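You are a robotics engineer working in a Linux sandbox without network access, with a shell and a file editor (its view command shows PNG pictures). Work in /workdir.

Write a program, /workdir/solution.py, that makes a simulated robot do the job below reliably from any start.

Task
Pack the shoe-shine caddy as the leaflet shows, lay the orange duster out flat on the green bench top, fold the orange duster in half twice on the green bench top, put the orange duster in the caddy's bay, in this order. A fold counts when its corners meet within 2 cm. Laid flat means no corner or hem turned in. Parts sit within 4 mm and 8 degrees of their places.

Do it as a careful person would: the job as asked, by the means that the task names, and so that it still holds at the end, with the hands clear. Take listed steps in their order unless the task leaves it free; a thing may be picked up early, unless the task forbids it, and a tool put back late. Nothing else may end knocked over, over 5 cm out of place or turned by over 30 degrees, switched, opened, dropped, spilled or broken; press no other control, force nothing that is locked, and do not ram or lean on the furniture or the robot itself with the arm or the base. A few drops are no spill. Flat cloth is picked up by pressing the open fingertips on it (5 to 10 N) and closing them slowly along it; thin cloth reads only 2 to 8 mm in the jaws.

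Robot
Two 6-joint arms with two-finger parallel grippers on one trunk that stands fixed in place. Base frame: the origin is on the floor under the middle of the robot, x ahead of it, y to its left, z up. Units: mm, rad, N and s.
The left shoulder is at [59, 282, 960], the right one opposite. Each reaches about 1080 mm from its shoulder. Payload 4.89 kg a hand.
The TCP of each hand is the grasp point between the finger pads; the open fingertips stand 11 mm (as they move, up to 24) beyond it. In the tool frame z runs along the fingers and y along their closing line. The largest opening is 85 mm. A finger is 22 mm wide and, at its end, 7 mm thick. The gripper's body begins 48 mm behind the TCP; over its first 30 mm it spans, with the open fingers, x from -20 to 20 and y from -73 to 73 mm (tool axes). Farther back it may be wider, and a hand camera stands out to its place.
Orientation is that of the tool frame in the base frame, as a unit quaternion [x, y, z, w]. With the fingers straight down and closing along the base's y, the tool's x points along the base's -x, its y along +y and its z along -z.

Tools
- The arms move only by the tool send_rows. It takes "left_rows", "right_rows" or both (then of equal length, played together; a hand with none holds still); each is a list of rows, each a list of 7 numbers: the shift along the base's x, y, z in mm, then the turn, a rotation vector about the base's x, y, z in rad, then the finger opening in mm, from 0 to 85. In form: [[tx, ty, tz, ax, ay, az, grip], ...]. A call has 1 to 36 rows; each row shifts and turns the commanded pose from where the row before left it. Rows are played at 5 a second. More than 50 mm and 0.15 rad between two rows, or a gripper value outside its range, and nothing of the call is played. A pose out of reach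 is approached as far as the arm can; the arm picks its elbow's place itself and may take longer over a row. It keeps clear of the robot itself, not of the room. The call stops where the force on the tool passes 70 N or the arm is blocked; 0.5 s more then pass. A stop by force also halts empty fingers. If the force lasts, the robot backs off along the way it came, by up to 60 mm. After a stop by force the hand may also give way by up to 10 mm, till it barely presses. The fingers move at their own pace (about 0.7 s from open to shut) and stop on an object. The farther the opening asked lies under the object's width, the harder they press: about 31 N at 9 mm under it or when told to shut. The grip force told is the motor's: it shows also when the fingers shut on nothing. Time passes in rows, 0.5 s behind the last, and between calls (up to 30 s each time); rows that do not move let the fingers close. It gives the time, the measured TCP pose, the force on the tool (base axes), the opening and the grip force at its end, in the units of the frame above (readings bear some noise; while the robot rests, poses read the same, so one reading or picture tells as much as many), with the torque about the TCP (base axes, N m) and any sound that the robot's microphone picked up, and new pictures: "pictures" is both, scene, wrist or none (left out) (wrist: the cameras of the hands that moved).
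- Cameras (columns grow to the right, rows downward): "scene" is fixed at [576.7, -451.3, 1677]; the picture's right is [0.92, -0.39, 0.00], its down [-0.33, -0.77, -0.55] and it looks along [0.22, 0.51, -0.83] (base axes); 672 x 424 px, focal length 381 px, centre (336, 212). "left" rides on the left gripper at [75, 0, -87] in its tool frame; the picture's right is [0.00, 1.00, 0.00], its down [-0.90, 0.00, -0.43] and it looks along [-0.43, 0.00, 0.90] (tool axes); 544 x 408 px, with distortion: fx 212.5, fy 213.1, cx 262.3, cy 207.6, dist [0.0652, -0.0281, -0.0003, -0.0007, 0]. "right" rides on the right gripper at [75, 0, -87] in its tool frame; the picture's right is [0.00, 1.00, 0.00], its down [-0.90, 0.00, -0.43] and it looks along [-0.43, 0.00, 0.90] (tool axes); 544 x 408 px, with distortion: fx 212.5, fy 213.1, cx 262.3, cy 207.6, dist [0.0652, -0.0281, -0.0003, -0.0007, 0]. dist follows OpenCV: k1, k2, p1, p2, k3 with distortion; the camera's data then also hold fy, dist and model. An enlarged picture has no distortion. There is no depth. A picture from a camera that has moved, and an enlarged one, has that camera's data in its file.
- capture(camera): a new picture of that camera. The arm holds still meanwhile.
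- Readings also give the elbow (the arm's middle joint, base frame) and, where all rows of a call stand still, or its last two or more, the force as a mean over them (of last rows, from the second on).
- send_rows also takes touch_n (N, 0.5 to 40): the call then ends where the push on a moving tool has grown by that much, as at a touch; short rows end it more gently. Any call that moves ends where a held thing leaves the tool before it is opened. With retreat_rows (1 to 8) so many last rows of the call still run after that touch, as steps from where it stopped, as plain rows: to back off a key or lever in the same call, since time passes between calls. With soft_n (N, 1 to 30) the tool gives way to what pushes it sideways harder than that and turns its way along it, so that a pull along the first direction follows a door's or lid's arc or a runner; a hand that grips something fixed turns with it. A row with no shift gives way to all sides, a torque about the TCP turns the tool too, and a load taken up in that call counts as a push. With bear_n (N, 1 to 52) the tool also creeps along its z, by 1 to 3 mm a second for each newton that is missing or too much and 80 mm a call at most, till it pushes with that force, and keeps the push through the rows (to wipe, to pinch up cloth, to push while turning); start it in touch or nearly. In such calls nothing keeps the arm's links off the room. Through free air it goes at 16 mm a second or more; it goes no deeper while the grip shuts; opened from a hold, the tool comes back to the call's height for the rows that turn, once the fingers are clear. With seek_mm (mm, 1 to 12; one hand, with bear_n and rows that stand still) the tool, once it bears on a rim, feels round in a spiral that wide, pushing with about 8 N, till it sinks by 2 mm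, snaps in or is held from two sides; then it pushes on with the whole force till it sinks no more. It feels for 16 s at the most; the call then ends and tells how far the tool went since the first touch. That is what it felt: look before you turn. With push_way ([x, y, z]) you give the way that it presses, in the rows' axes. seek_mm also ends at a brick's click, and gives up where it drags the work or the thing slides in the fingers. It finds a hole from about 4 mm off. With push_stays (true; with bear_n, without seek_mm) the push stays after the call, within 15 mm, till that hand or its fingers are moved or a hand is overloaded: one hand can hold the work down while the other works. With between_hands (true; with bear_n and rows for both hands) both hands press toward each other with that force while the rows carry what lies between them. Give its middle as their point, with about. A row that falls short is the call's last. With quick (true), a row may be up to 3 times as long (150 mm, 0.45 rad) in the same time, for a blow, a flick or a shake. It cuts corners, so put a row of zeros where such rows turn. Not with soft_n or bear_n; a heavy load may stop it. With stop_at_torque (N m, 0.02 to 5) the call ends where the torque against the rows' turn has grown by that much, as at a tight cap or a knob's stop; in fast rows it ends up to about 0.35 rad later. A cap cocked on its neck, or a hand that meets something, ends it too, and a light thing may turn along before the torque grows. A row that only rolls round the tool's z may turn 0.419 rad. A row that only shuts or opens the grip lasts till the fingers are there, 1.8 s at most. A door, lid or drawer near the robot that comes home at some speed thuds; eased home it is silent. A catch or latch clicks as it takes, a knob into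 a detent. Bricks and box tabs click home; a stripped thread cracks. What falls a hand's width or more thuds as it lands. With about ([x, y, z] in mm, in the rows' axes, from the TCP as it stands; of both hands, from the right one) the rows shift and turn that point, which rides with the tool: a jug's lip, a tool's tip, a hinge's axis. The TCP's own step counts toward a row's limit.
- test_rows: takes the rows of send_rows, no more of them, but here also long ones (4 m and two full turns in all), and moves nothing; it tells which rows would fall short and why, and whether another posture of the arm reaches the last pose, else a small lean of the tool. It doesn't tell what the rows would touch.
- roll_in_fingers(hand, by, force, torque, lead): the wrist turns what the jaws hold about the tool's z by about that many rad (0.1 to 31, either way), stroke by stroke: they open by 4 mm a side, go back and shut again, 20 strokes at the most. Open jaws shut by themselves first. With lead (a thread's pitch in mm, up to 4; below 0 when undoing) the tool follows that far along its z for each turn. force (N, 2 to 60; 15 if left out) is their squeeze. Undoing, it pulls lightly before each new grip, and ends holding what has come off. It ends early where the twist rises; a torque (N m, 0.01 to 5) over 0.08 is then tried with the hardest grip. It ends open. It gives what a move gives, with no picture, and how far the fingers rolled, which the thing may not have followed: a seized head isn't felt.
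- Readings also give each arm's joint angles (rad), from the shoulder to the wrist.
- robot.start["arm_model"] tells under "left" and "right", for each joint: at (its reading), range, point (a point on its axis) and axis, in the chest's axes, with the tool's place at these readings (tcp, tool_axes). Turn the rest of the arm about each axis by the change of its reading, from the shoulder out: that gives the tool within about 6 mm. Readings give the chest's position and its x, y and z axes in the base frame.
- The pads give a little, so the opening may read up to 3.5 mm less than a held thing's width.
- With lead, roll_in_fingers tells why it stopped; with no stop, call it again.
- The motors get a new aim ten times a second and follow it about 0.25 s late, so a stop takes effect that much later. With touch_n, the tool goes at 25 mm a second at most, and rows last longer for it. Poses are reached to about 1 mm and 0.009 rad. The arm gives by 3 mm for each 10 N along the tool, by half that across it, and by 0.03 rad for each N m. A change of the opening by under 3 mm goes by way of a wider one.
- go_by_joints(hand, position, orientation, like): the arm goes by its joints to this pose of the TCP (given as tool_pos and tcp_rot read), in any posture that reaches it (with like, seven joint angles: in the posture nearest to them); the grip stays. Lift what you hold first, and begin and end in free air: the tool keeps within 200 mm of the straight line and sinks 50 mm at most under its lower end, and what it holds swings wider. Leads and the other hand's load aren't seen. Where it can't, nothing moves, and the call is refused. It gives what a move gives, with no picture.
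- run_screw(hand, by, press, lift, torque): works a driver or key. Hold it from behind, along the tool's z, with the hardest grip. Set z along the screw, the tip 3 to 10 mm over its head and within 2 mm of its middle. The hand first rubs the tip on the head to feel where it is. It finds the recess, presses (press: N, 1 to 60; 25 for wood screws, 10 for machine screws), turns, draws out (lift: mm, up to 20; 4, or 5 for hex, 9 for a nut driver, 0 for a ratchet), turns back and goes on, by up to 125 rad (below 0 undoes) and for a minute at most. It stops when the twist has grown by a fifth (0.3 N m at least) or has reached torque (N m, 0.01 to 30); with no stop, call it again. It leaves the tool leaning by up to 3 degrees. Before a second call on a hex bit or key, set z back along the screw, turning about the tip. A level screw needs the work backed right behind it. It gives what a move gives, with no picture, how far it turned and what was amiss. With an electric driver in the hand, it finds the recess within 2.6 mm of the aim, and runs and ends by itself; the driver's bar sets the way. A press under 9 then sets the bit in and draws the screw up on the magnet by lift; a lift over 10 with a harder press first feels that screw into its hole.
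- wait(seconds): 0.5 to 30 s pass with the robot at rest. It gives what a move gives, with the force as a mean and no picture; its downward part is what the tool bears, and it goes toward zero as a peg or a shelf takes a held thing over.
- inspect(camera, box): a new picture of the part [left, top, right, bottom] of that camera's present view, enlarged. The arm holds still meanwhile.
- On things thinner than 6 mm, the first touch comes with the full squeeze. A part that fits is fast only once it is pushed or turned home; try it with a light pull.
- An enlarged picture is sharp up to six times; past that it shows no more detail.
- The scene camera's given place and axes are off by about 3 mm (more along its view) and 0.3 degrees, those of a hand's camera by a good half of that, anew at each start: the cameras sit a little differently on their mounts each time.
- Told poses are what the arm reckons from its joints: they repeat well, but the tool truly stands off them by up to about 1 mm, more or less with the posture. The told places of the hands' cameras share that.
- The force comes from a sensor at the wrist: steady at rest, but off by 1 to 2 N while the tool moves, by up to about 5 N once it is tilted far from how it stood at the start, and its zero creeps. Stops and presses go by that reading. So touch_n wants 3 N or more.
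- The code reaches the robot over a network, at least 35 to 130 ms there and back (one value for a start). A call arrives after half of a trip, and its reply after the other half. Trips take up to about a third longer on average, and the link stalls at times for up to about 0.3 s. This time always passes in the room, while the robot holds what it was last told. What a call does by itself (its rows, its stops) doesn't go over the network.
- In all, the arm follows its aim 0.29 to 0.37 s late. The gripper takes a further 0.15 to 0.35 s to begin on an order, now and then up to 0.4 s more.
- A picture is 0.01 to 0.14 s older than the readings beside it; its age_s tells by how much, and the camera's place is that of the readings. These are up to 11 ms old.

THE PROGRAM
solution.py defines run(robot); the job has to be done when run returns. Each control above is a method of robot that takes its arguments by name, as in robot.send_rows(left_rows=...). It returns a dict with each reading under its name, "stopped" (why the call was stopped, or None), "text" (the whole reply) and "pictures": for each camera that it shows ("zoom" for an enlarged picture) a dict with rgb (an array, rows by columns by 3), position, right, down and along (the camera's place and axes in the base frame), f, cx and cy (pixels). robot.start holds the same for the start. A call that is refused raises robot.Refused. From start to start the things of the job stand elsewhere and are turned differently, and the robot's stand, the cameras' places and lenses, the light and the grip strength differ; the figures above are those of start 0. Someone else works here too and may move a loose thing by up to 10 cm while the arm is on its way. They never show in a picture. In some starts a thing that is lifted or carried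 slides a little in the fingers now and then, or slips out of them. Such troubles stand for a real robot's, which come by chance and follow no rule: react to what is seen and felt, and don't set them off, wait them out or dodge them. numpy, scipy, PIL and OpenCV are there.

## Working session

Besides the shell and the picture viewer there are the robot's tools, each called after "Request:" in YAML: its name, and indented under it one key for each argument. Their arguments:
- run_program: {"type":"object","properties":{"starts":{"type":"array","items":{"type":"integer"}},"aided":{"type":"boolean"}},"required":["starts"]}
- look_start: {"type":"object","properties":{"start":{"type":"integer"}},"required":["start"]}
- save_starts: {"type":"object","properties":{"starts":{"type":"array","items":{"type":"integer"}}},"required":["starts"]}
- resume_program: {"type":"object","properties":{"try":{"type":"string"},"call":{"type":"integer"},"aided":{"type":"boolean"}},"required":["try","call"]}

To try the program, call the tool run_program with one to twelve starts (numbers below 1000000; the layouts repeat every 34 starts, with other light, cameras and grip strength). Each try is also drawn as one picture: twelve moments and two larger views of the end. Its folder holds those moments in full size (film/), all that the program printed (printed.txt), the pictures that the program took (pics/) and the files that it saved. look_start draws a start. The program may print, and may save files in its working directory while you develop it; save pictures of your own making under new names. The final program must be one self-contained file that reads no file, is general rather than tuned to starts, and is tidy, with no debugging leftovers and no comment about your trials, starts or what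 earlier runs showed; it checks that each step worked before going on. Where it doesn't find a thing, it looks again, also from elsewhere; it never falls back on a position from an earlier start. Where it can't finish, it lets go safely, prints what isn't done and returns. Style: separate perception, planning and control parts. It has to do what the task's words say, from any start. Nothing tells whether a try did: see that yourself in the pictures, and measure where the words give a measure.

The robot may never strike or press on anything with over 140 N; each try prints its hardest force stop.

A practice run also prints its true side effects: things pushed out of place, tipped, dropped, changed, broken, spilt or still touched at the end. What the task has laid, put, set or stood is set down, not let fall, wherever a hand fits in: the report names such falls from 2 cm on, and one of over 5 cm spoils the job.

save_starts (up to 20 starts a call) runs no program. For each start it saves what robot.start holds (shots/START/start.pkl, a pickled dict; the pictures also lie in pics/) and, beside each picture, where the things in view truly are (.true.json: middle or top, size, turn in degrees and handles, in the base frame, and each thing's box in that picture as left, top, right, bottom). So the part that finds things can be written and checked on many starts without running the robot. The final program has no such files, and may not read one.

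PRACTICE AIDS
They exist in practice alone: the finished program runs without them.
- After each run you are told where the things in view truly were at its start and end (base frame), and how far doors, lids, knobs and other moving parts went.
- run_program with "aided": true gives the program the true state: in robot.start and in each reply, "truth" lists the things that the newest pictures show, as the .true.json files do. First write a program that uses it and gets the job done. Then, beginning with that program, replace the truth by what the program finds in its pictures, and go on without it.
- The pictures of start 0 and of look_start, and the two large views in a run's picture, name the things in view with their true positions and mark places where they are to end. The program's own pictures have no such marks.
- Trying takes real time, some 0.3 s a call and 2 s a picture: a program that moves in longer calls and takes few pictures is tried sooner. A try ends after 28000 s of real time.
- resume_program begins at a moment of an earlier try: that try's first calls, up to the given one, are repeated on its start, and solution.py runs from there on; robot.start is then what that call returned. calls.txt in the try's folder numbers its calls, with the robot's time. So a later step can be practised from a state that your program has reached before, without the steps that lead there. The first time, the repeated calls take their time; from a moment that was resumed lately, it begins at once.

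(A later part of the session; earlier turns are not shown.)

Request:
run_program:
  starts: [1,2,3,4,5,6,7,12]
  aided: true

```text
start 1: the program crashed; ended at 0 s after 0 calls; force stops 0; side effects: none; picture: runs/022_start1/film.png
truly, at the start (base frame, mm): black wax tin middle [677.0, -275.0, 753.0], turned 169.0 degrees; brown wax tin middle [339.0, -584.0, 753.0], turned 58.0 degrees; cream wax tin middle [659.0, -384.0, 753.0], turned 124.0 degrees; black dauber middle [540.0, -263.0, 768.0], turned -1.0 degrees; brown dauber middle [447.0, -262.0, 768.0], turned -107.0 degrees; cream dauber middle [614.0, -275.0, 768.0], turned 22.0 degrees; blue cream pot middle [555.0, -454.0, 763.0], turned -143.0 degrees; red cream pot middle [333.0, -419.0, 763.0], turned -132.0 degrees; black buffing brush middle [359.0, -297.0, 758.0], turned 46.0 degrees; brown buffing brush middle [423.0, -402.0, 758.0], turned 7.0 degrees; orange duster middle [448.0, 146.0, 758.0], its own corners [[555.0, 169.0, 784.0], [494.0, 78.0, 742.0], [459.0, 98.0, 761.0], [400.0, 259.0, 747.0]], 30% lying open; green bench top top [630.0, 0.0, 740.0], turned -90.0 degrees; caddy's bay top [402.0, -110.0, 752.0], turned -90.0 degrees; shoe-shine caddy middle [495.0, -110.0, 758.0], turned -90.0 degrees; leaflet middle [841.0, -80.0, 873.0], turned -87.0 degrees
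truly, at the end (base frame, mm): black wax tin middle [677.0, -275.0, 753.0], turned 169.0 degrees; brown wax tin middle [339.0, -584.0, 753.0], turned 58.0 degrees; cream wax tin middle [659.0, -384.0, 753.0], turned 124.0 degrees; black dauber middle [540.0, -263.0, 768.0], turned -1.0 degrees; brown dauber middle [447.0, -262.0, 768.0], turned -107.0 degrees; cream dauber middle [614.0, -275.0, 768.0], turned 22.0 degrees; blue cream pot middle [555.0, -454.0, 763.0], turned -143.0 degrees; red cream pot middle [333.0, -419.0, 763.0], turned -132.0 degrees; black buffing brush middle [359.0, -297.0, 758.0], turned 46.0 degrees; brown buffing brush middle [423.0, -402.0, 758.0], turned 7.0 degrees; orange duster middle [448.0, 146.0, 758.0], its own corners [[555.0, 169.0, 784.0], [494.0, 78.0, 742.0], [459.0, 98.0, 761.0], [400.0, 259.0, 747.0]], 30% lying open; green bench top top [630.0, 0.0, 740.0], turned -90.0 degrees; caddy's bay top [402.0, -110.0, 752.0], turned -90.0 degrees; shoe-shine caddy middle [495.0, -110.0, 758.0], turned -90.0 degrees; leaflet middle [841.0, -80.0, 873.0], turned -87.0 degrees
Traceback (most recent call last):
  File "solution.py", line 2266, in run
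    SPY=R=Spy(robot); PLACE=place=Workplace(R); vary()
                                                ~~~~^^
  File "solution.py", line 2234, in vary
    k=START%4
      ^^^^^
NameError: name 'START' is not defined

start 2: the program crashed; ended at 0 s after 0 calls; force stops 0; side effects: none; picture: runs/022_start2/film.png
truly, at the start (base frame, mm): black wax tin middle [794.0, -361.0, 753.0], turned -137.0 degrees; brown wax tin middle [656.0, -253.0, 753.0], turned -10.0 degrees; cream wax tin middle [1048.0, -280.0, 753.0], turned -107.0 degrees; black dauber middle [892.0, -260.0, 768.0], turned 122.0 degrees; brown dauber middle [695.0, -320.0, 768.0], turned 143.0 degrees; cream dauber middle [676.0, -435.0, 768.0], turned 160.0 degrees; blue cream pot middle [750.0, -489.0, 763.0], turned -116.0 degrees; red cream pot middle [625.0, -330.0, 763.0], turned 87.0 degrees; black buffing brush middle [774.0, -265.0, 758.0], turned 3.0 degrees; brown buffing brush middle [920.0, -412.0, 758.0], turned 37.0 degrees; orange duster middle [789.0, 240.0, 755.0], its own corners [[868.0, 308.0, 745.0], [863.0, 229.0, 741.0], [800.0, 120.0, 774.0], [672.0, 299.0, 745.0]], 37% lying open; green bench top top [930.0, 100.0, 740.0], turned -90.0 degrees; caddy's bay top [702.0, -10.0, 752.0], turned -90.0 degrees; shoe-shine caddy middle [795.0, -10.0, 758.0], turned -90.0 degrees
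truly, at the end (base frame, mm): black wax tin middle [794.0, -361.0, 753.0], turned -137.0 degrees; brown wax tin middle [656.0, -253.0, 753.0], turned -10.0 degrees; cream wax tin middle [1048.0, -280.0, 753.0], turned -107.0 degrees; black dauber middle [892.0, -260.0, 768.0], turned 122.0 degrees; brown dauber middle [695.0, -320.0, 768.0], turned 143.0 degrees; cream dauber middle [676.0, -435.0, 768.0], turned 160.0 degrees; blue cream pot middle [750.0, -489.0, 763.0], turned -116.0 degrees; red cream pot middle [625.0, -330.0, 763.0], turned 87.0 degrees; black buffing brush middle [774.0, -265.0, 758.0], turned 3.0 degrees; brown buffing brush middle [920.0, -412.0, 758.0], turned 37.0 degrees; orange duster middle [789.0, 240.0, 755.0], its own corners [[868.0, 308.0, 745.0], [863.0, 229.0, 741.0], [800.0, 120.0, 774.0], [672.0, 299.0, 745.0]], 37% lying open; green bench top top [930.0, 100.0, 740.0], turned -90.0 degrees; caddy's bay top [702.0, -10.0, 752.0], turned -90.0 degrees; shoe-shine caddy middle [795.0, -10.0, 758.0], turned -90.0 degrees
Traceback (most recent call last):
  File "solution.py", line 2266, in run
    SPY=R=Spy(robot); PLACE=place=Workplace(R); vary()
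                                                ~~~~^^
  File "solution.py", line 2234, in vary
    k=START%4
      ^^^^^
NameError: name 'START' is not defined

start 3: the program crashed; ended at 0 s after 0 calls; force stops 0; side effects: none; picture: runs/022_start3/film.png
truly, at the start (base frame, mm): black wax tin middle [530.0, -331.0, 753.0], turned -113.0 degrees; brown wax tin middle [490.0, -243.0, 753.0], turned -152.0 degrees; cream wax tin middle [780.0, -351.0, 753.0], turned -39.0 degrees; black dauber middle [510.0, -400.0, 768.0], turned -33.0 degrees; brown dauber middle [599.0, -345.0, 768.0], turned 76.0 degrees; cream dauber middle [649.0, -280.0, 768.0], turned -24.0 degrees; blue cream pot middle [874.0, -359.0, 763.0], turned 9.0 degrees; red cream pot middle [531.0, -493.0, 763.0], turned 97.0 degrees; black buffing brush middle [811.0, -261.0, 758.0], turned 173.0 degrees; brown buffing brush middle [662.0, -496.0, 758.0], turned 102.0 degrees; orange duster middle [575.0, 273.0, 760.0], its own corners [[664.0, 312.0, 752.0], [645.0, 230.0, 742.0], [611.0, 241.0, 766.0], [478.0, 357.0, 741.0]], 28% lying open; green bench top top [780.0, 50.0, 740.0], turned -90.0 degrees; caddy's bay top [552.0, -60.0, 752.0], turned -90.0 degrees; shoe-shine caddy middle [645.0, -60.0, 758.0], turned -90.0 degrees
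truly, at the end (base frame, mm): black wax tin middle [530.0, -331.0, 753.0], turned -113.0 degrees; brown wax tin middle [490.0, -243.0, 753.0], turned -152.0 degrees; cream wax tin middle [780.0, -351.0, 753.0], turned -39.0 degrees; black dauber middle [510.0, -400.0, 768.0], turned -33.0 degrees; brown dauber middle [599.0, -345.0, 768.0], turned 76.0 degrees; cream dauber middle [649.0, -280.0, 768.0], turned -24.0 degrees; blue cream pot middle [874.0, -359.0, 763.0], turned 9.0 degrees; red cream pot middle [531.0, -493.0, 763.0], turned 97.0 degrees; black buffing brush middle [811.0, -261.0, 758.0], turned 173.0 degrees; brown buffing brush middle [662.0, -496.0, 758.0], turned 102.0 degrees; orange duster middle [575.0, 273.0, 760.0], its own corners [[664.0, 312.0, 752.0], [645.0, 230.0, 742.0], [611.0, 241.0, 766.0], [478.0, 357.0, 741.0]], 28% lying open; green bench top top [780.0, 50.0, 740.0], turned -90.0 degrees; caddy's bay top [552.0, -60.0, 752.0], turned -90.0 degrees; shoe-shine caddy middle [645.0, -60.0, 758.0], turned -90.0 degrees
Traceback (most recent call last):
  File "solution.py", line 2266, in run
    SPY=R=Spy(robot); PLACE=place=Workplace(R); vary()
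                                                ~~~~^^
  File "solution.py", line 2234, in vary
    k=START%4
      ^^^^^
NameError: name 'START' is not defined

start 4: the program crashed; ended at 0 s after 0 calls; force stops 0; side effects: none; picture: runs/022_start4/film.png
truly, at the start (base frame, mm): black wax tin middle [537.0, -234.0, 753.0], turned -76.0 degrees; brown wax tin middle [432.0, -182.0, 753.0], turned -95.0 degrees; cream wax tin middle [706.0, -188.0, 753.0], turned -79.0 degrees; black dauber middle [473.0, -276.0, 768.0], turned 114.0 degrees; brown dauber middle [429.0, -257.0, 768.0], turned 0.0 degrees; cream dauber middle [871.0, -229.0, 768.0], turned 145.0 degrees; blue cream pot middle [538.0, -308.0, 763.0], turned 33.0 degrees; red cream pot middle [456.0, -363.0, 763.0], turned -6.0 degrees; black buffing brush middle [798.0, -309.0, 758.0], turned -176.0 degrees; brown buffing brush middle [572.0, -427.0, 758.0], turned 36.0 degrees; orange duster middle [626.0, 339.0, 758.0], its own corners [[654.0, 450.0, 741.0], [696.0, 309.0, 748.0], [659.0, 290.0, 766.0], [533.0, 413.0, 746.0]], 30% lying open; green bench top top [730.0, 100.0, 740.0], turned -90.0 degrees; caddy's bay top [502.0, -10.0, 752.0], turned -90.0 degrees; shoe-shine caddy middle [595.0, -10.0, 758.0], turned -90.0 degrees
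truly, at the end (base frame, mm): black wax tin middle [537.0, -234.0, 753.0], turned -76.0 degrees; brown wax tin middle [432.0, -182.0, 753.0], turned -95.0 degrees; cream wax tin middle [706.0, -188.0, 753.0], turned -79.0 degrees; black dauber middle [473.0, -276.0, 768.0], turned 114.0 degrees; brown dauber middle [429.0, -257.0, 768.0], turned 0.0 degrees; cream dauber middle [871.0, -229.0, 768.0], turned 145.0 degrees; blue cream pot middle [538.0, -308.0, 763.0], turned 33.0 degrees; red cream pot middle [456.0, -363.0, 763.0], turned -6.0 degrees; black buffing brush middle [798.0, -309.0, 758.0], turned -176.0 degrees; brown buffing brush middle [572.0, -427.0, 758.0], turned 36.0 degrees; orange duster middle [626.0, 339.0, 758.0], its own corners [[654.0, 450.0, 741.0], [696.0, 309.0, 748.0], [659.0, 290.0, 766.0], [533.0, 413.0, 746.0]], 30% lying open; green bench top top [730.0, 100.0, 740.0], turned -90.0 degrees; caddy's bay top [502.0, -10.0, 752.0], turned -90.0 degrees; shoe-shine caddy middle [595.0, -10.0, 758.0], turned -90.0 degrees
Traceback (most recent call last):
  File "solution.py", line 2266, in run
    SPY=R=Spy(robot); PLACE=place=Workplace(R); vary()
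                                                ~~~~^^
  File "solution.py", line 2234, in vary
    k=START%4
      ^^^^^
NameError: name 'START' is not defined

start 5: the program crashed; ended at 0 s after 0 calls; force stops 0; side effects: none; picture: runs/022_start5/film.png
truly, at the start (base frame, mm): black wax tin middle [740.0, -289.0, 753.0], turned 111.0 degrees; brown wax tin middle [632.0, -232.0, 753.0], turned 25.0 degrees; cream wax tin middle [612.0, -493.0, 753.0], turned 99.0 degrees; black dauber middle [674.0, -336.0, 768.0], turned 60.0 degrees; brown dauber middle [764.0, -492.0, 768.0], turned -91.0 degrees; cream dauber middle [735.0, -379.0, 768.0], turned -154.0 degrees; blue cream pot middle [852.0, -232.0, 763.0], turned 149.0 degrees; red cream pot middle [542.0, -401.0, 763.0], turned -84.0 degrees; black buffing brush middle [618.0, -370.0, 758.0], turned -85.0 degrees; brown buffing brush middle [945.0, -427.0, 758.0], turned 100.0 degrees; orange duster middle [729.0, 315.0, 752.0], its own corners [[827.0, 405.0, 741.0], [786.0, 268.0, 741.0], [663.0, 199.0, 750.0], [670.0, 431.0, 745.0]], 44% lying open; green bench top top [880.0, 50.0, 740.0], turned -90.0 degrees; caddy's bay top [652.0, -60.0, 752.0], turned -90.0 degrees; shoe-shine caddy middle [745.0, -60.0, 758.0], turned -90.0 degrees
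truly, at the end (base frame, mm): black wax tin middle [740.0, -289.0, 753.0], turned 111.0 degrees; brown wax tin middle [632.0, -232.0, 753.0], turned 25.0 degrees; cream wax tin middle [612.0, -493.0, 753.0], turned 99.0 degrees; black dauber middle [674.0, -336.0, 768.0], turned 60.0 degrees; brown dauber middle [764.0, -492.0, 768.0], turned -91.0 degrees; cream dauber middle [735.0, -379.0, 768.0], turned -154.0 degrees; blue cream pot middle [852.0, -232.0, 763.0], turned 149.0 degrees; red cream pot middle [542.0, -401.0, 763.0], turned -84.0 degrees; black buffing brush middle [618.0, -370.0, 758.0], turned -85.0 degrees; brown buffing brush middle [945.0, -427.0, 758.0], turned 100.0 degrees; orange duster middle [729.0, 315.0, 752.0], its own corners [[827.0, 405.0, 741.0], [786.0, 268.0, 741.0], [663.0, 199.0, 750.0], [670.0, 431.0, 745.0]], 44% lying open; green bench top top [880.0, 50.0, 740.0], turned -90.0 degrees; caddy's bay top [652.0, -60.0, 752.0], turned -90.0 degrees; shoe-shine caddy middle [745.0, -60.0, 758.0], turned -90.0 degrees
Traceback (most recent call last):
  File "solution.py", line 2266, in run
    SPY=R=Spy(robot); PLACE=place=Workplace(R); vary()
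                                                ~~~~^^
  File "solution.py", line 2234, in vary
    k=START%4
      ^^^^^
NameError: name 'START' is not defined

start 6: the program crashed; ended at 0 s after 0 calls; force stops 0; side effects: none; picture: runs/022_start6/film.png
truly, at the start (base frame, mm): black wax tin middle [541.0, -407.0, 753.0], turned 0.0 degrees; brown wax tin middle [321.0, -197.0, 753.0], turned -96.0 degrees; cream wax tin middle [453.0, -200.0, 753.0], turned 91.0 degrees; black dauber middle [378.0, -348.0, 768.0], turned -117.0 degrees; brown dauber middle [462.0, -143.0, 768.0], turned 77.0 degrees; cream dauber middle [436.0, -319.0, 768.0], turned -95.0 degrees; red cream pot middle [378.0, -288.0, 763.0], turned 116.0 degrees; black buffing brush middle [673.0, -194.0, 758.0], turned -9.0 degrees; brown buffing brush middle [601.0, -296.0, 758.0], turned 10.0 degrees; orange duster middle [396.0, 398.0, 759.0], its own corners [[453.0, 488.0, 749.0], [436.0, 341.0, 742.0], [419.0, 346.0, 741.0], [330.0, 493.0, 741.0]], 26% lying open; green bench top top [580.0, 150.0, 740.0], turned -90.0 degrees; caddy's bay top [352.0, 40.0, 752.0], turned -90.0 degrees; leaflet middle [798.0, 157.0, 873.0], turned -91.0 degrees; shoe-shine caddy middle [445.0, 40.0, 758.0], turned -90.0 degrees
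truly, at the end (base frame, mm): black wax tin middle [541.0, -407.0, 753.0], turned 0.0 degrees; brown wax tin middle [321.0, -197.0, 753.0], turned -96.0 degrees; cream wax tin middle [453.0, -200.0, 753.0], turned 91.0 degrees; black dauber middle [378.0, -348.0, 768.0], turned -117.0 degrees; brown dauber middle [462.0, -143.0, 768.0], turned 77.0 degrees; cream dauber middle [436.0, -319.0, 768.0], turned -95.0 degrees; red cream pot middle [378.0, -288.0, 763.0], turned 116.0 degrees; black buffing brush middle [673.0, -194.0, 758.0], turned -9.0 degrees; brown buffing brush middle [601.0, -296.0, 758.0], turned 10.0 degrees; orange duster middle [396.0, 398.0, 759.0], its own corners [[453.0, 488.0, 749.0], [436.0, 341.0, 742.0], [419.0, 346.0, 741.0], [330.0, 493.0, 741.0]], 26% lying open; green bench top top [580.0, 150.0, 740.0], turned -90.0 degrees; caddy's bay top [352.0, 40.0, 752.0], turned -90.0 degrees; leaflet middle [798.0, 157.0, 873.0], turned -91.0 degrees; shoe-shine caddy middle [445.0, 40.0, 758.0], turned -90.0 degrees
Traceback (most recent call last):
  File "solution.py", line 2266, in run
    SPY=R=Spy(robot); PLACE=place=Workplace(R); vary()
                                                ~~~~^^
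  File "solution.py", line 2234, in vary
    k=START%4
      ^^^^^
NameError: name 'START' is not defined

start 7: the program crashed; ended at 0 s after 0 calls; force stops 0; side effects: none; picture: runs/022_start7/film.png
truly, at the start (base frame, mm): black wax tin middle [837.0, -463.0, 753.0], turned -159.0 degrees; brown wax tin middle [562.0, -348.0, 753.0], turned -112.0 degrees; cream wax tin middle [734.0, -258.0, 753.0], turned 116.0 degrees; black dauber middle [832.0, -368.0, 768.0], turned 126.0 degrees; brown dauber middle [544.0, -481.0, 768.0], turned -160.0 degrees; cream dauber middle [617.0, -239.0, 768.0], turned 125.0 degrees; blue cream pot middle [700.0, -456.0, 763.0], turned 93.0 degrees; red cream pot middle [538.0, -425.0, 763.0], turned 82.0 degrees; black buffing brush middle [820.0, -282.0, 758.0], turned -72.0 degrees; brown buffing brush middle [895.0, -339.0, 758.0], turned -90.0 degrees; orange duster middle [666.0, 179.0, 759.0], its own corners [[754.0, 207.0, 745.0], [728.0, 145.0, 742.0], [691.0, 134.0, 754.0], [583.0, 270.0, 750.0]], 30% lying open; green bench top top [830.0, 50.0, 740.0], turned -90.0 degrees; caddy's bay top [602.0, -60.0, 752.0], turned -90.0 degrees; shoe-shine caddy middle [695.0, -60.0, 758.0], turned -90.0 degrees
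truly, at the end (base frame, mm): black wax tin middle [837.0, -463.0, 753.0], turned -159.0 degrees; brown wax tin middle [562.0, -348.0, 753.0], turned -112.0 degrees; cream wax tin middle [734.0, -258.0, 753.0], turned 116.0 degrees; black dauber middle [832.0, -368.0, 768.0], turned 126.0 degrees; brown dauber middle [544.0, -481.0, 768.0], turned -160.0 degrees; cream dauber middle [617.0, -239.0, 768.0], turned 125.0 degrees; blue cream pot middle [700.0, -456.0, 763.0], turned 93.0 degrees; red cream pot middle [538.0, -425.0, 763.0], turned 82.0 degrees; black buffing brush middle [820.0, -282.0, 758.0], turned -72.0 degrees; brown buffing brush middle [895.0, -339.0, 758.0], turned -90.0 degrees; orange duster middle [666.0, 179.0, 759.0], its own corners [[754.0, 207.0, 745.0], [728.0, 145.0, 742.0], [691.0, 134.0, 754.0], [583.0, 270.0, 750.0]], 30% lying open; green bench top top [830.0, 50.0, 740.0], turned -90.0 degrees; caddy's bay top [602.0, -60.0, 752.0], turned -90.0 degrees; shoe-shine caddy middle [695.0, -60.0, 758.0], turned -90.0 degrees
Traceback (most recent call last):
  File "solution.py", line 2266, in run
    SPY=R=Spy(robot); PLACE=place=Workplace(R); vary()
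                                                ~~~~^^
  File "solution.py", line 2234, in vary
    k=START%4
      ^^^^^
NameError: name 'START' is not defined

start 12: the program crashed; ended at 0 s after 0 calls; force stops 0; side effects: none; picture: runs/022_start12/film.png
truly, at the start (base frame, mm): black wax tin middle [332.0, -399.0, 753.0], turned -104.0 degrees; brown wax tin middle [268.0, -126.0, 753.0], turned -80.0 degrees; cream wax tin middle [596.0, -141.0, 753.0], turned -119.0 degrees; black dauber middle [486.0, -151.0, 768.0], turned -153.0 degrees; brown dauber middle [348.0, -202.0, 768.0], turned 145.0 degrees; cream dauber middle [632.0, -305.0, 768.0], turned 1.0 degrees; blue cream pot middle [348.0, -285.0, 763.0], turned -167.0 degrees; red cream pot middle [381.0, -117.0, 763.0], turned 1.0 degrees; black buffing brush middle [474.0, -370.0, 758.0], turned -23.0 degrees; brown buffing brush middle [497.0, -267.0, 758.0], turned -23.0 degrees; orange duster middle [383.0, 338.0, 761.0], its own corners [[453.0, 398.0, 754.0], [470.0, 318.0, 742.0], [431.0, 307.0, 741.0], [271.0, 383.0, 747.0]], 26% lying open; green bench top top [580.0, 150.0, 740.0], turned -90.0 degrees; caddy's bay top [352.0, 40.0, 752.0], turned -90.0 degrees; leaflet middle [773.0, 134.0, 873.0], turned -87.0 degrees; shoe-shine caddy middle [445.0, 40.0, 758.0], turned -90.0 degrees
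truly, at the end (base frame, mm): black wax tin middle [332.0, -399.0, 753.0], turned -104.0 degrees; brown wax tin middle [268.0, -126.0, 753.0], turned -80.0 degrees; cream wax tin middle [596.0, -141.0, 753.0], turned -119.0 degrees; black dauber middle [486.0, -151.0, 768.0], turned -153.0 degrees; brown dauber middle [348.0, -202.0, 768.0], turned 145.0 degrees; cream dauber middle [632.0, -305.0, 768.0], turned 1.0 degrees; blue cream pot middle [348.0, -285.0, 763.0], turned -167.0 degrees; red cream pot middle [381.0, -117.0, 763.0], turned 1.0 degrees; black buffing brush middle [474.0, -370.0, 758.0], turned -23.0 degrees; brown buffing brush middle [497.0, -267.0, 758.0], turned -23.0 degrees; orange duster middle [383.0, 338.0, 761.0], its own corners [[453.0, 398.0, 754.0], [470.0, 318.0, 742.0], [431.0, 307.0, 741.0], [271.0, 383.0, 747.0]], 26% lying open; green bench top top [580.0, 150.0, 740.0], turned -90.0 degrees; caddy's bay top [352.0, 40.0, 752.0], turned -90.0 degrees; leaflet middle [773.0, 134.0, 873.0], turned -87.0 degrees; shoe-shine caddy middle [445.0, 40.0, 758.0], turned -90.0 degrees
Traceback (most recent call last):
  File "solution.py", line 2266, in run
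    SPY=R=Spy(robot); PLACE=place=Workplace(R); vary()
                                                ~~~~^^
  File "solution.py", line 2234, in vary
    k=START%4
      ^^^^^
NameError: name 'START' is not defined
```

```bash
cd /workdir/runs; for d in 022*; do echo == $d; grep -vE "FoldStyle|site" $d/dev.txt | cut -c1-150 | head -34; done | head -150
```

```text
== 022_start1
== 022_start12
== 022_start2
== 022_start3
== 022_start4
== 022_start5
== 022_start6
== 022_start7
```

```bash
cd /workdir; ls; ls src exp tmp; wc -l src/*.py; cat mk.sh; cat exp/dev.py; cat exp/v.py; cat exp/c1.py; cat exp/cl.py; cat exp/pk.py
```

```text
__pycache__
exp
mk.sh
pics
runs
shots
solution.py
src
start0
tmp
exp:
c1.py
cl.py
core0.py
dev.py
e1.py
e2.py
e3.py
e4.py
e5.py
e6.py
e7.py
e8.py
f1.py
pk.py
v.py

src:
a_head.py
b_geom.py
b_shapes.py
c1_see.py
c2_things.py
c3_cloth.py
d_arm.py
e_plan.py
f_cloth_plan.py
g_control.py
h_work.py
i_pack.py
j_cloth.py

tmp:
a.png
b.png
c1.py
common.py
d1.txt
d2.txt
d3.py
d4.py
dry.py
dv.py
ed.py
last.sh
lint.py
m0.png
m1.png
m1.py
m12.png
m13.png
m18.png
m2.png
m2.py
m3.png
m3.py
m4.png
m4.py
m5.png
m6.png
mont.py
p1.py
p10.py
p11.py
p12.py
p13.py
p14.py
p2.py
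p3.py
p4.py
p5.py
p6.py
p7.py
p8.py
p9.py
pl1.py
pl2.py
pl3.py
pl4.py
s1.py
t_ik.py
tab.py
tab2.py
v1.py
v2.py
vz.py
zs.py
    18 src/a_head.py
   233 src/b_geom.py
   107 src/b_shapes.py
   145 src/c1_see.py
   230 src/c2_things.py
   138 src/c3_cloth.py
    75 src/d_arm.py
   352 src/e_plan.py
   279 src/f_cloth_plan.py
    99 src/g_control.py
   140 src/h_work.py
   192 src/i_pack.py
   192 src/j_cloth.py
  2200 total
#!/bin/bash
# mk.sh exp/file... : build an experiment as solution.py
cd /workdir; cat src/[a-y]*.py exp/dev.py "$@" > solution.py; python3 tmp/lint.py solution.py && echo built

# ---------------- dev helpers ----------------
import time, pickle
class Spy:
    """wraps the robot: logs calls, keeps truth and pictures"""
    def __init__(s,robot,verbose=True):
        s._r=robot; s.start=robot.start; s.Refused=robot.Refused; s.n=0; s.t0=time.time(); s.log=[]; s.verbose=verbose
        s.truth={t['name']:t for t in robot.start.get('truth',[])}; s.last=robot.start
    def __getattr__(s,name):
        f=getattr(s._r,name)
        def call(**k):
            r=f(**k); s.n+=1
            if 'left_tool_pos' in r: s.last=r
            s.truth.update({t['name']:t for t in r.get('truth',[])})
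            for c,p in (r.get('pictures') or {}).items(): s.log.append((s.n,c,p,r.get('truth')))
            known=('left_','right_','clock','chest','left joints allow','right joints allow')
            extra=[l for l in r['text'].split('\n') if not l.startswith(known) and 'of its own' not in l and l.strip()]
            extra=[l for l in extra if 'changed by as much' not in l and 'stops so far' not in l and 'hardest press' not in l]
            if extra and s.verbose and name not in('capture','inspect'): print('      call',s.n,name,'|'.join(extra)[:230])
            return r
        return call
    def save(s): pickle.dump(s.log,open('log.pkl','wb'))
    def show(s,tag,*hs):
        l=s.last; print(f"[{s.n} t={l['clock']} real={time.time()-s.t0:.0f}]",tag,*[f"{h[0].upper()} {l[h+'_tool_pos']} F{l[h+'_force']} w{l[h+'_gripper_width']} gf{l[h+'_gripper_force']}" for h in hs])
    def duster(s,quiet=False):
        d=s.truth.get('orange duster')
        if d and not quiet:
            C=np.array(d['own_corners']); print('     duster own',C.astype(int).tolist(),'sides',np.linalg.norm(C-np.roll(C,-1,0),axis=1).astype(int).tolist(),'top',d['top_z'],'open',d['lies_open'])
        return d
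_logf=open('dev.txt','a',buffering=1)
import builtins
def print(*a,**k): builtins.print(*a,**k,file=_logf)
def vary():
    k=START%4
    FOLDS[0]=replace(FOLDS[0],**[dict(low=16,sweep=35),dict(low=22,sweep=35),dict(low=18,sweep=25,pitch=0.5),dict(low=16,sweep=22)][k]); print(FOLDS)
SPY=PLACE=None; SEEN=[]
np.set_printoptions(precision=1,suppress=True,linewidth=200)
def own(): return np.array(SPY.truth['orange duster']['own_corners'])
def which(p):
    d=np.linalg.norm(own()[:,:2]-p[:2],axis=1); return f'{d.argmin()}' if d.min()<22 else '-'
def note(tag,part=None,*a):
    R=SPY; H=PLACE.hands; head=f"[{R.n} {R.last['clock']:.0f}] {tag}"
    if tag=='seen':
        d=a[0]; t=R.truth['orange duster']; C=own(); SEEN.append((R.n,d.outline,t,PLACE.hands.mounts))
        print(head,f"share {d.share:.2f}/{t['lies_open']} top {t['top_z']:.0f} sides",np.round(d.sides).astype(int),'diag',np.round(d.diagonals).astype(int),'flat' if d.flat else '','' if d.whole else 'CUT',' '.join(f'{which(k.tip)}:{k.score:.1f}' for k in d.corners[:5]))
    elif tag=='pinched': print(head,*[f"{h[0]} {which(p.edge)} w{H.width(h)} g{H.squeeze(h):.0f} z{tip_of(H.pose(h))[2]:.0f} lean{np.linalg.norm(H.pose(h).lean):.2f}" for h,p in a[0].pinches.items()])
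    elif tag=='stretch': print(head,f'{a[0]:.0f} pull {a[1]:.1f} slack {a[2]:.1f}')
    elif tag=='laid': print(head,*[f"{h[0]} w{H.width(h)} F{H.force(h)}" for h in a[0].pinches])
    elif tag=='site': print(head,a[0].middle,a[0].yaw)
def gaps(way):
    C=own(); pairs=min(([(0,1),(2,3)],[(0,3),(1,2)]),key=lambda ps:sum(np.linalg.norm(C[i]-C[j]) for i,j in ps))
    out=[]
    for i,j in sorted(pairs,key=lambda p:-C[p[0],1]):
        v=(C[i]-C[j])*np.sign(C[i,2]-C[j,2]+1e-3); out.append(f'along {v[:2]@way:.0f} side {v[:2]@left_of(way):.0f} up {v[2]:.0f}')
    return ' | '.join(out)
def spreadof(): C=own(); return f'corner spread {np.linalg.norm(C[:,None]-C,axis=2).max():.0f}'
def cloth(place):
    F=Folder(place); d=F.flatten()
    d,way=F.fold(d,0); print('FOLD1',gaps(way))
    if d.share<0.45 or d.share>0.6: return
    d,way=F.fold(d,1); C=own(); print('FOLD2',spreadof(),((C-C[C[:,2].argmin()])[np.argsort(C[:,2])]@frame_at(yaw=angle_of(way))[:3,:3])[1:].round().tolist())
    if d.share>0.36: return
    d=F.stow(d,way); print('STOWED',spreadof(),into(place.scene.caddy,at(SPY.truth['orange duster']['centre'],0))[:2]-BAY.middle)
def run(robot):
    global SPY,PLACE
    SPY=R=Spy(robot); PLACE=place=Workplace(R); vary()
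    try:
        place.get_bearings(); place.calibrate('right'); place.calibrate('left'); cloth(place)
    except Trouble as e: print('GAVE UP',e)
    finally:
        pickle.dump(SEEN,open('seen.pkl','wb')); R.save(); print('real',time.time()-R.t0)
import os
START=int(os.getcwd().split('start')[-1]); VAR=START//34
def P(x,y,z,yaw=0,lean=(0,0)): return Pose(np.array([x,y,z],float),yaw,np.array(lean,float))
def reach(H,h,pose,way=None):
    a=H.arms[h]
    for t in np.arange(0,1.2,0.04):
        w=unit((pose.pos-a.base)[:2])
        if way is not None: w=way*np.sign(way@w)
        p=replace(pose,lean=w*t)
        if a.reaches(p): return p
    print('UNREACHABLE',h,pose); return pose
def bench(R):
    b=np.array(R.truth['green bench top']['top']); return b[0]-355,b[1]
def look(H,h,c,z=1060):
    H.move({h:[reach(H,h,P(c[0]+10,c[1],z))]},opening={h:85}); v=H.enlarged(h,[100,0,425,240]); H.robot.duster()
    x0,by=bench(H.robot); g=Grid([x0,by+14],[x0+480,by+520],1.0); im=v.sample(v.rgb,g.points(742))
    m=(orangeness(im)>0.03)&(im[...,2]<0.6*im[...,0]); m=ndimage.binary_opening(ndimage.binary_fill_holes(m))
    o=trace_outline(m,g); print('     area',int(np.sqrt(cv2.contourArea(o.astype(np.float32)))),'rect',np.round(cv2.minAreaRect(o.astype(np.float32))[1]))
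    return find_corners(o)
def touch(H,h,zmax=772):
    for i in range(3):
        H.move({h:[H.pose(h).at_height(750)]},touch_n=4,step=10)
        if H.pose(h).pos[2]<zmax: break
def pinch(H,hs,w,force=7,n=3):
    for h in hs: touch(H,h)
    H.work_jaws({h:[w,*np.linspace(w,8,n+1)[1:]] for h in hs},bear_n=force); H.robot.show('bear',*hs)
    H.work_jaws({h:[0,0] for h in hs}); H.robot.show('pinched',*hs)
def ny(a,ref=0): return ref+wrap(a-ref,np.pi)
def match(cs,p): return min(cs,key=lambda k:np.linalg.norm(k.tip-np.array(p[:2])))
SPY=PLACE=None
np.set_printoptions(precision=1,suppress=True,linewidth=200)
def note(tag,part=None,*a):
    R=SPY; t=R.truth.get(part.name) if part else None; head=f"[{R.n} {R.last['clock']}] {tag} {part.name if part else ''}"
    if tag=='pick':
        fr,found,st=a; g=st.grasp
        print(head,f"{g.hand} pitch {g.pitch} grip {g.grip} yaw {st.pose.yaw:.2f} open {st.opening} found {found:.2f} moved",fr[:2,3]-part.frame[:2,3],'err',fr[:2,3]-t['centre'][:2] if t else None, '' if part.kind.round or not t else f"{np.degrees(wrap(yaw_of(fr)-np.radians(t['yaw']),np.pi)):.1f}")
    elif tag=='gripped': print(head,R.last[a[0]+'_gripper_width'],R.last[a[0]+'_gripper_force'],R.last[a[0]+'_force'])
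    elif tag=='held':
        hold,found,st=a; g=st.grasp; pose=PLACE.hands.pose(g.hand); nom=pose.frame@g.hold; now=pose.frame@hold
        mid=np.array([0,0,part.kind.cap.high/2+.25])
        print(head,f'found {found:.2f} yaw {pose.yaw:.2f} tip {st.tip:.2f} foot shift',now[:3,3]-nom[:3,3],f'tilt {np.degrees(np.arccos(min(1,now[:3,2]@nom[:3,2]))):.1f}','true',(t['centre']-out_of(nom,mid),t['tilt']) if t else None)
        R.extra.append((R.n,part.name,pose.frame,g.hold,PLACE.hands.mounts[g.hand],PLACE.hands.width(g.hand),t))
    elif tag=='caddy': print(head,f'found {a[1]:.2f} moved',a[0][:2,3]-PLACE.scene.caddy[:2,3],f'yaw {np.degrees(yaw_of(a[0])):.2f}')
    elif tag in('down','seek','slide'): print(head,PLACE.hands.pose(a[0]).pos-a[1].pos,R.last[a[0]+'_force'],R.last[a[0]+'_ft_torque'],(a[2] or '')[:30])
    elif tag=='surveyed': print(head,[(p.name[:3]+p.name[-3:],None if p.frame is None else np.round(np.linalg.norm(p.frame[:2,3]-R.truth[p.name]['centre'][:2]),1).item()) for p in PLACE.scene.loose if p.frame is None or np.linalg.norm(p.frame[:2,3]-R.truth[p.name]['centre'][:2])>4])
    elif tag=='left':
        PLACE.hands.close_up(a[0],out_of(PLACE.scene.seat(part),part.kind.foot.corners*1.5)); t=R.truth[part.name]; c=R.truth['shoe-shine caddy']
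        print(head,'true in caddy',turn2(-np.radians(c['yaw']+90))@(np.array(t['centre'][:2])-c['centre'][:2])-part.hole,'foot',t['foot_top_z'][0],'tilt',t['tilt'],'caddy',c['centre'][:2],c['yaw'])
    else: print(head,*a)
def run(robot):
    global SPY,PLACE
    SPY=R=Spy(robot); PLACE=place=Workplace(R); R.extra=[]; sc=place.scene
    try:
        place.get_bearings(); x0,by=bench(R)
        print('bench err',sc.bench-[x0,by-695],'caddy err',sc.caddy[:2,3]-[x0+220,by-110],'leaflet',[(f[:2,3],round(np.degrees(yaw_of(f)),1),p.half_width) for f,p in sc.leaflet[1:]],R.truth.get('leaflet',{}).get('centre'))
        place.calibrate('right'); print('mount',place.hands.mounts['right'][:3,3],'caddy err',sc.caddy[:2,3]-[x0+220,by-110])
        Packer(place).pack()
    except Trouble as e: print('GAVE UP',e)
    finally:
        pickle.dump(R.extra,open('extra.pkl','wb')); R.save(); print('real',time.time()-R.t0)
```

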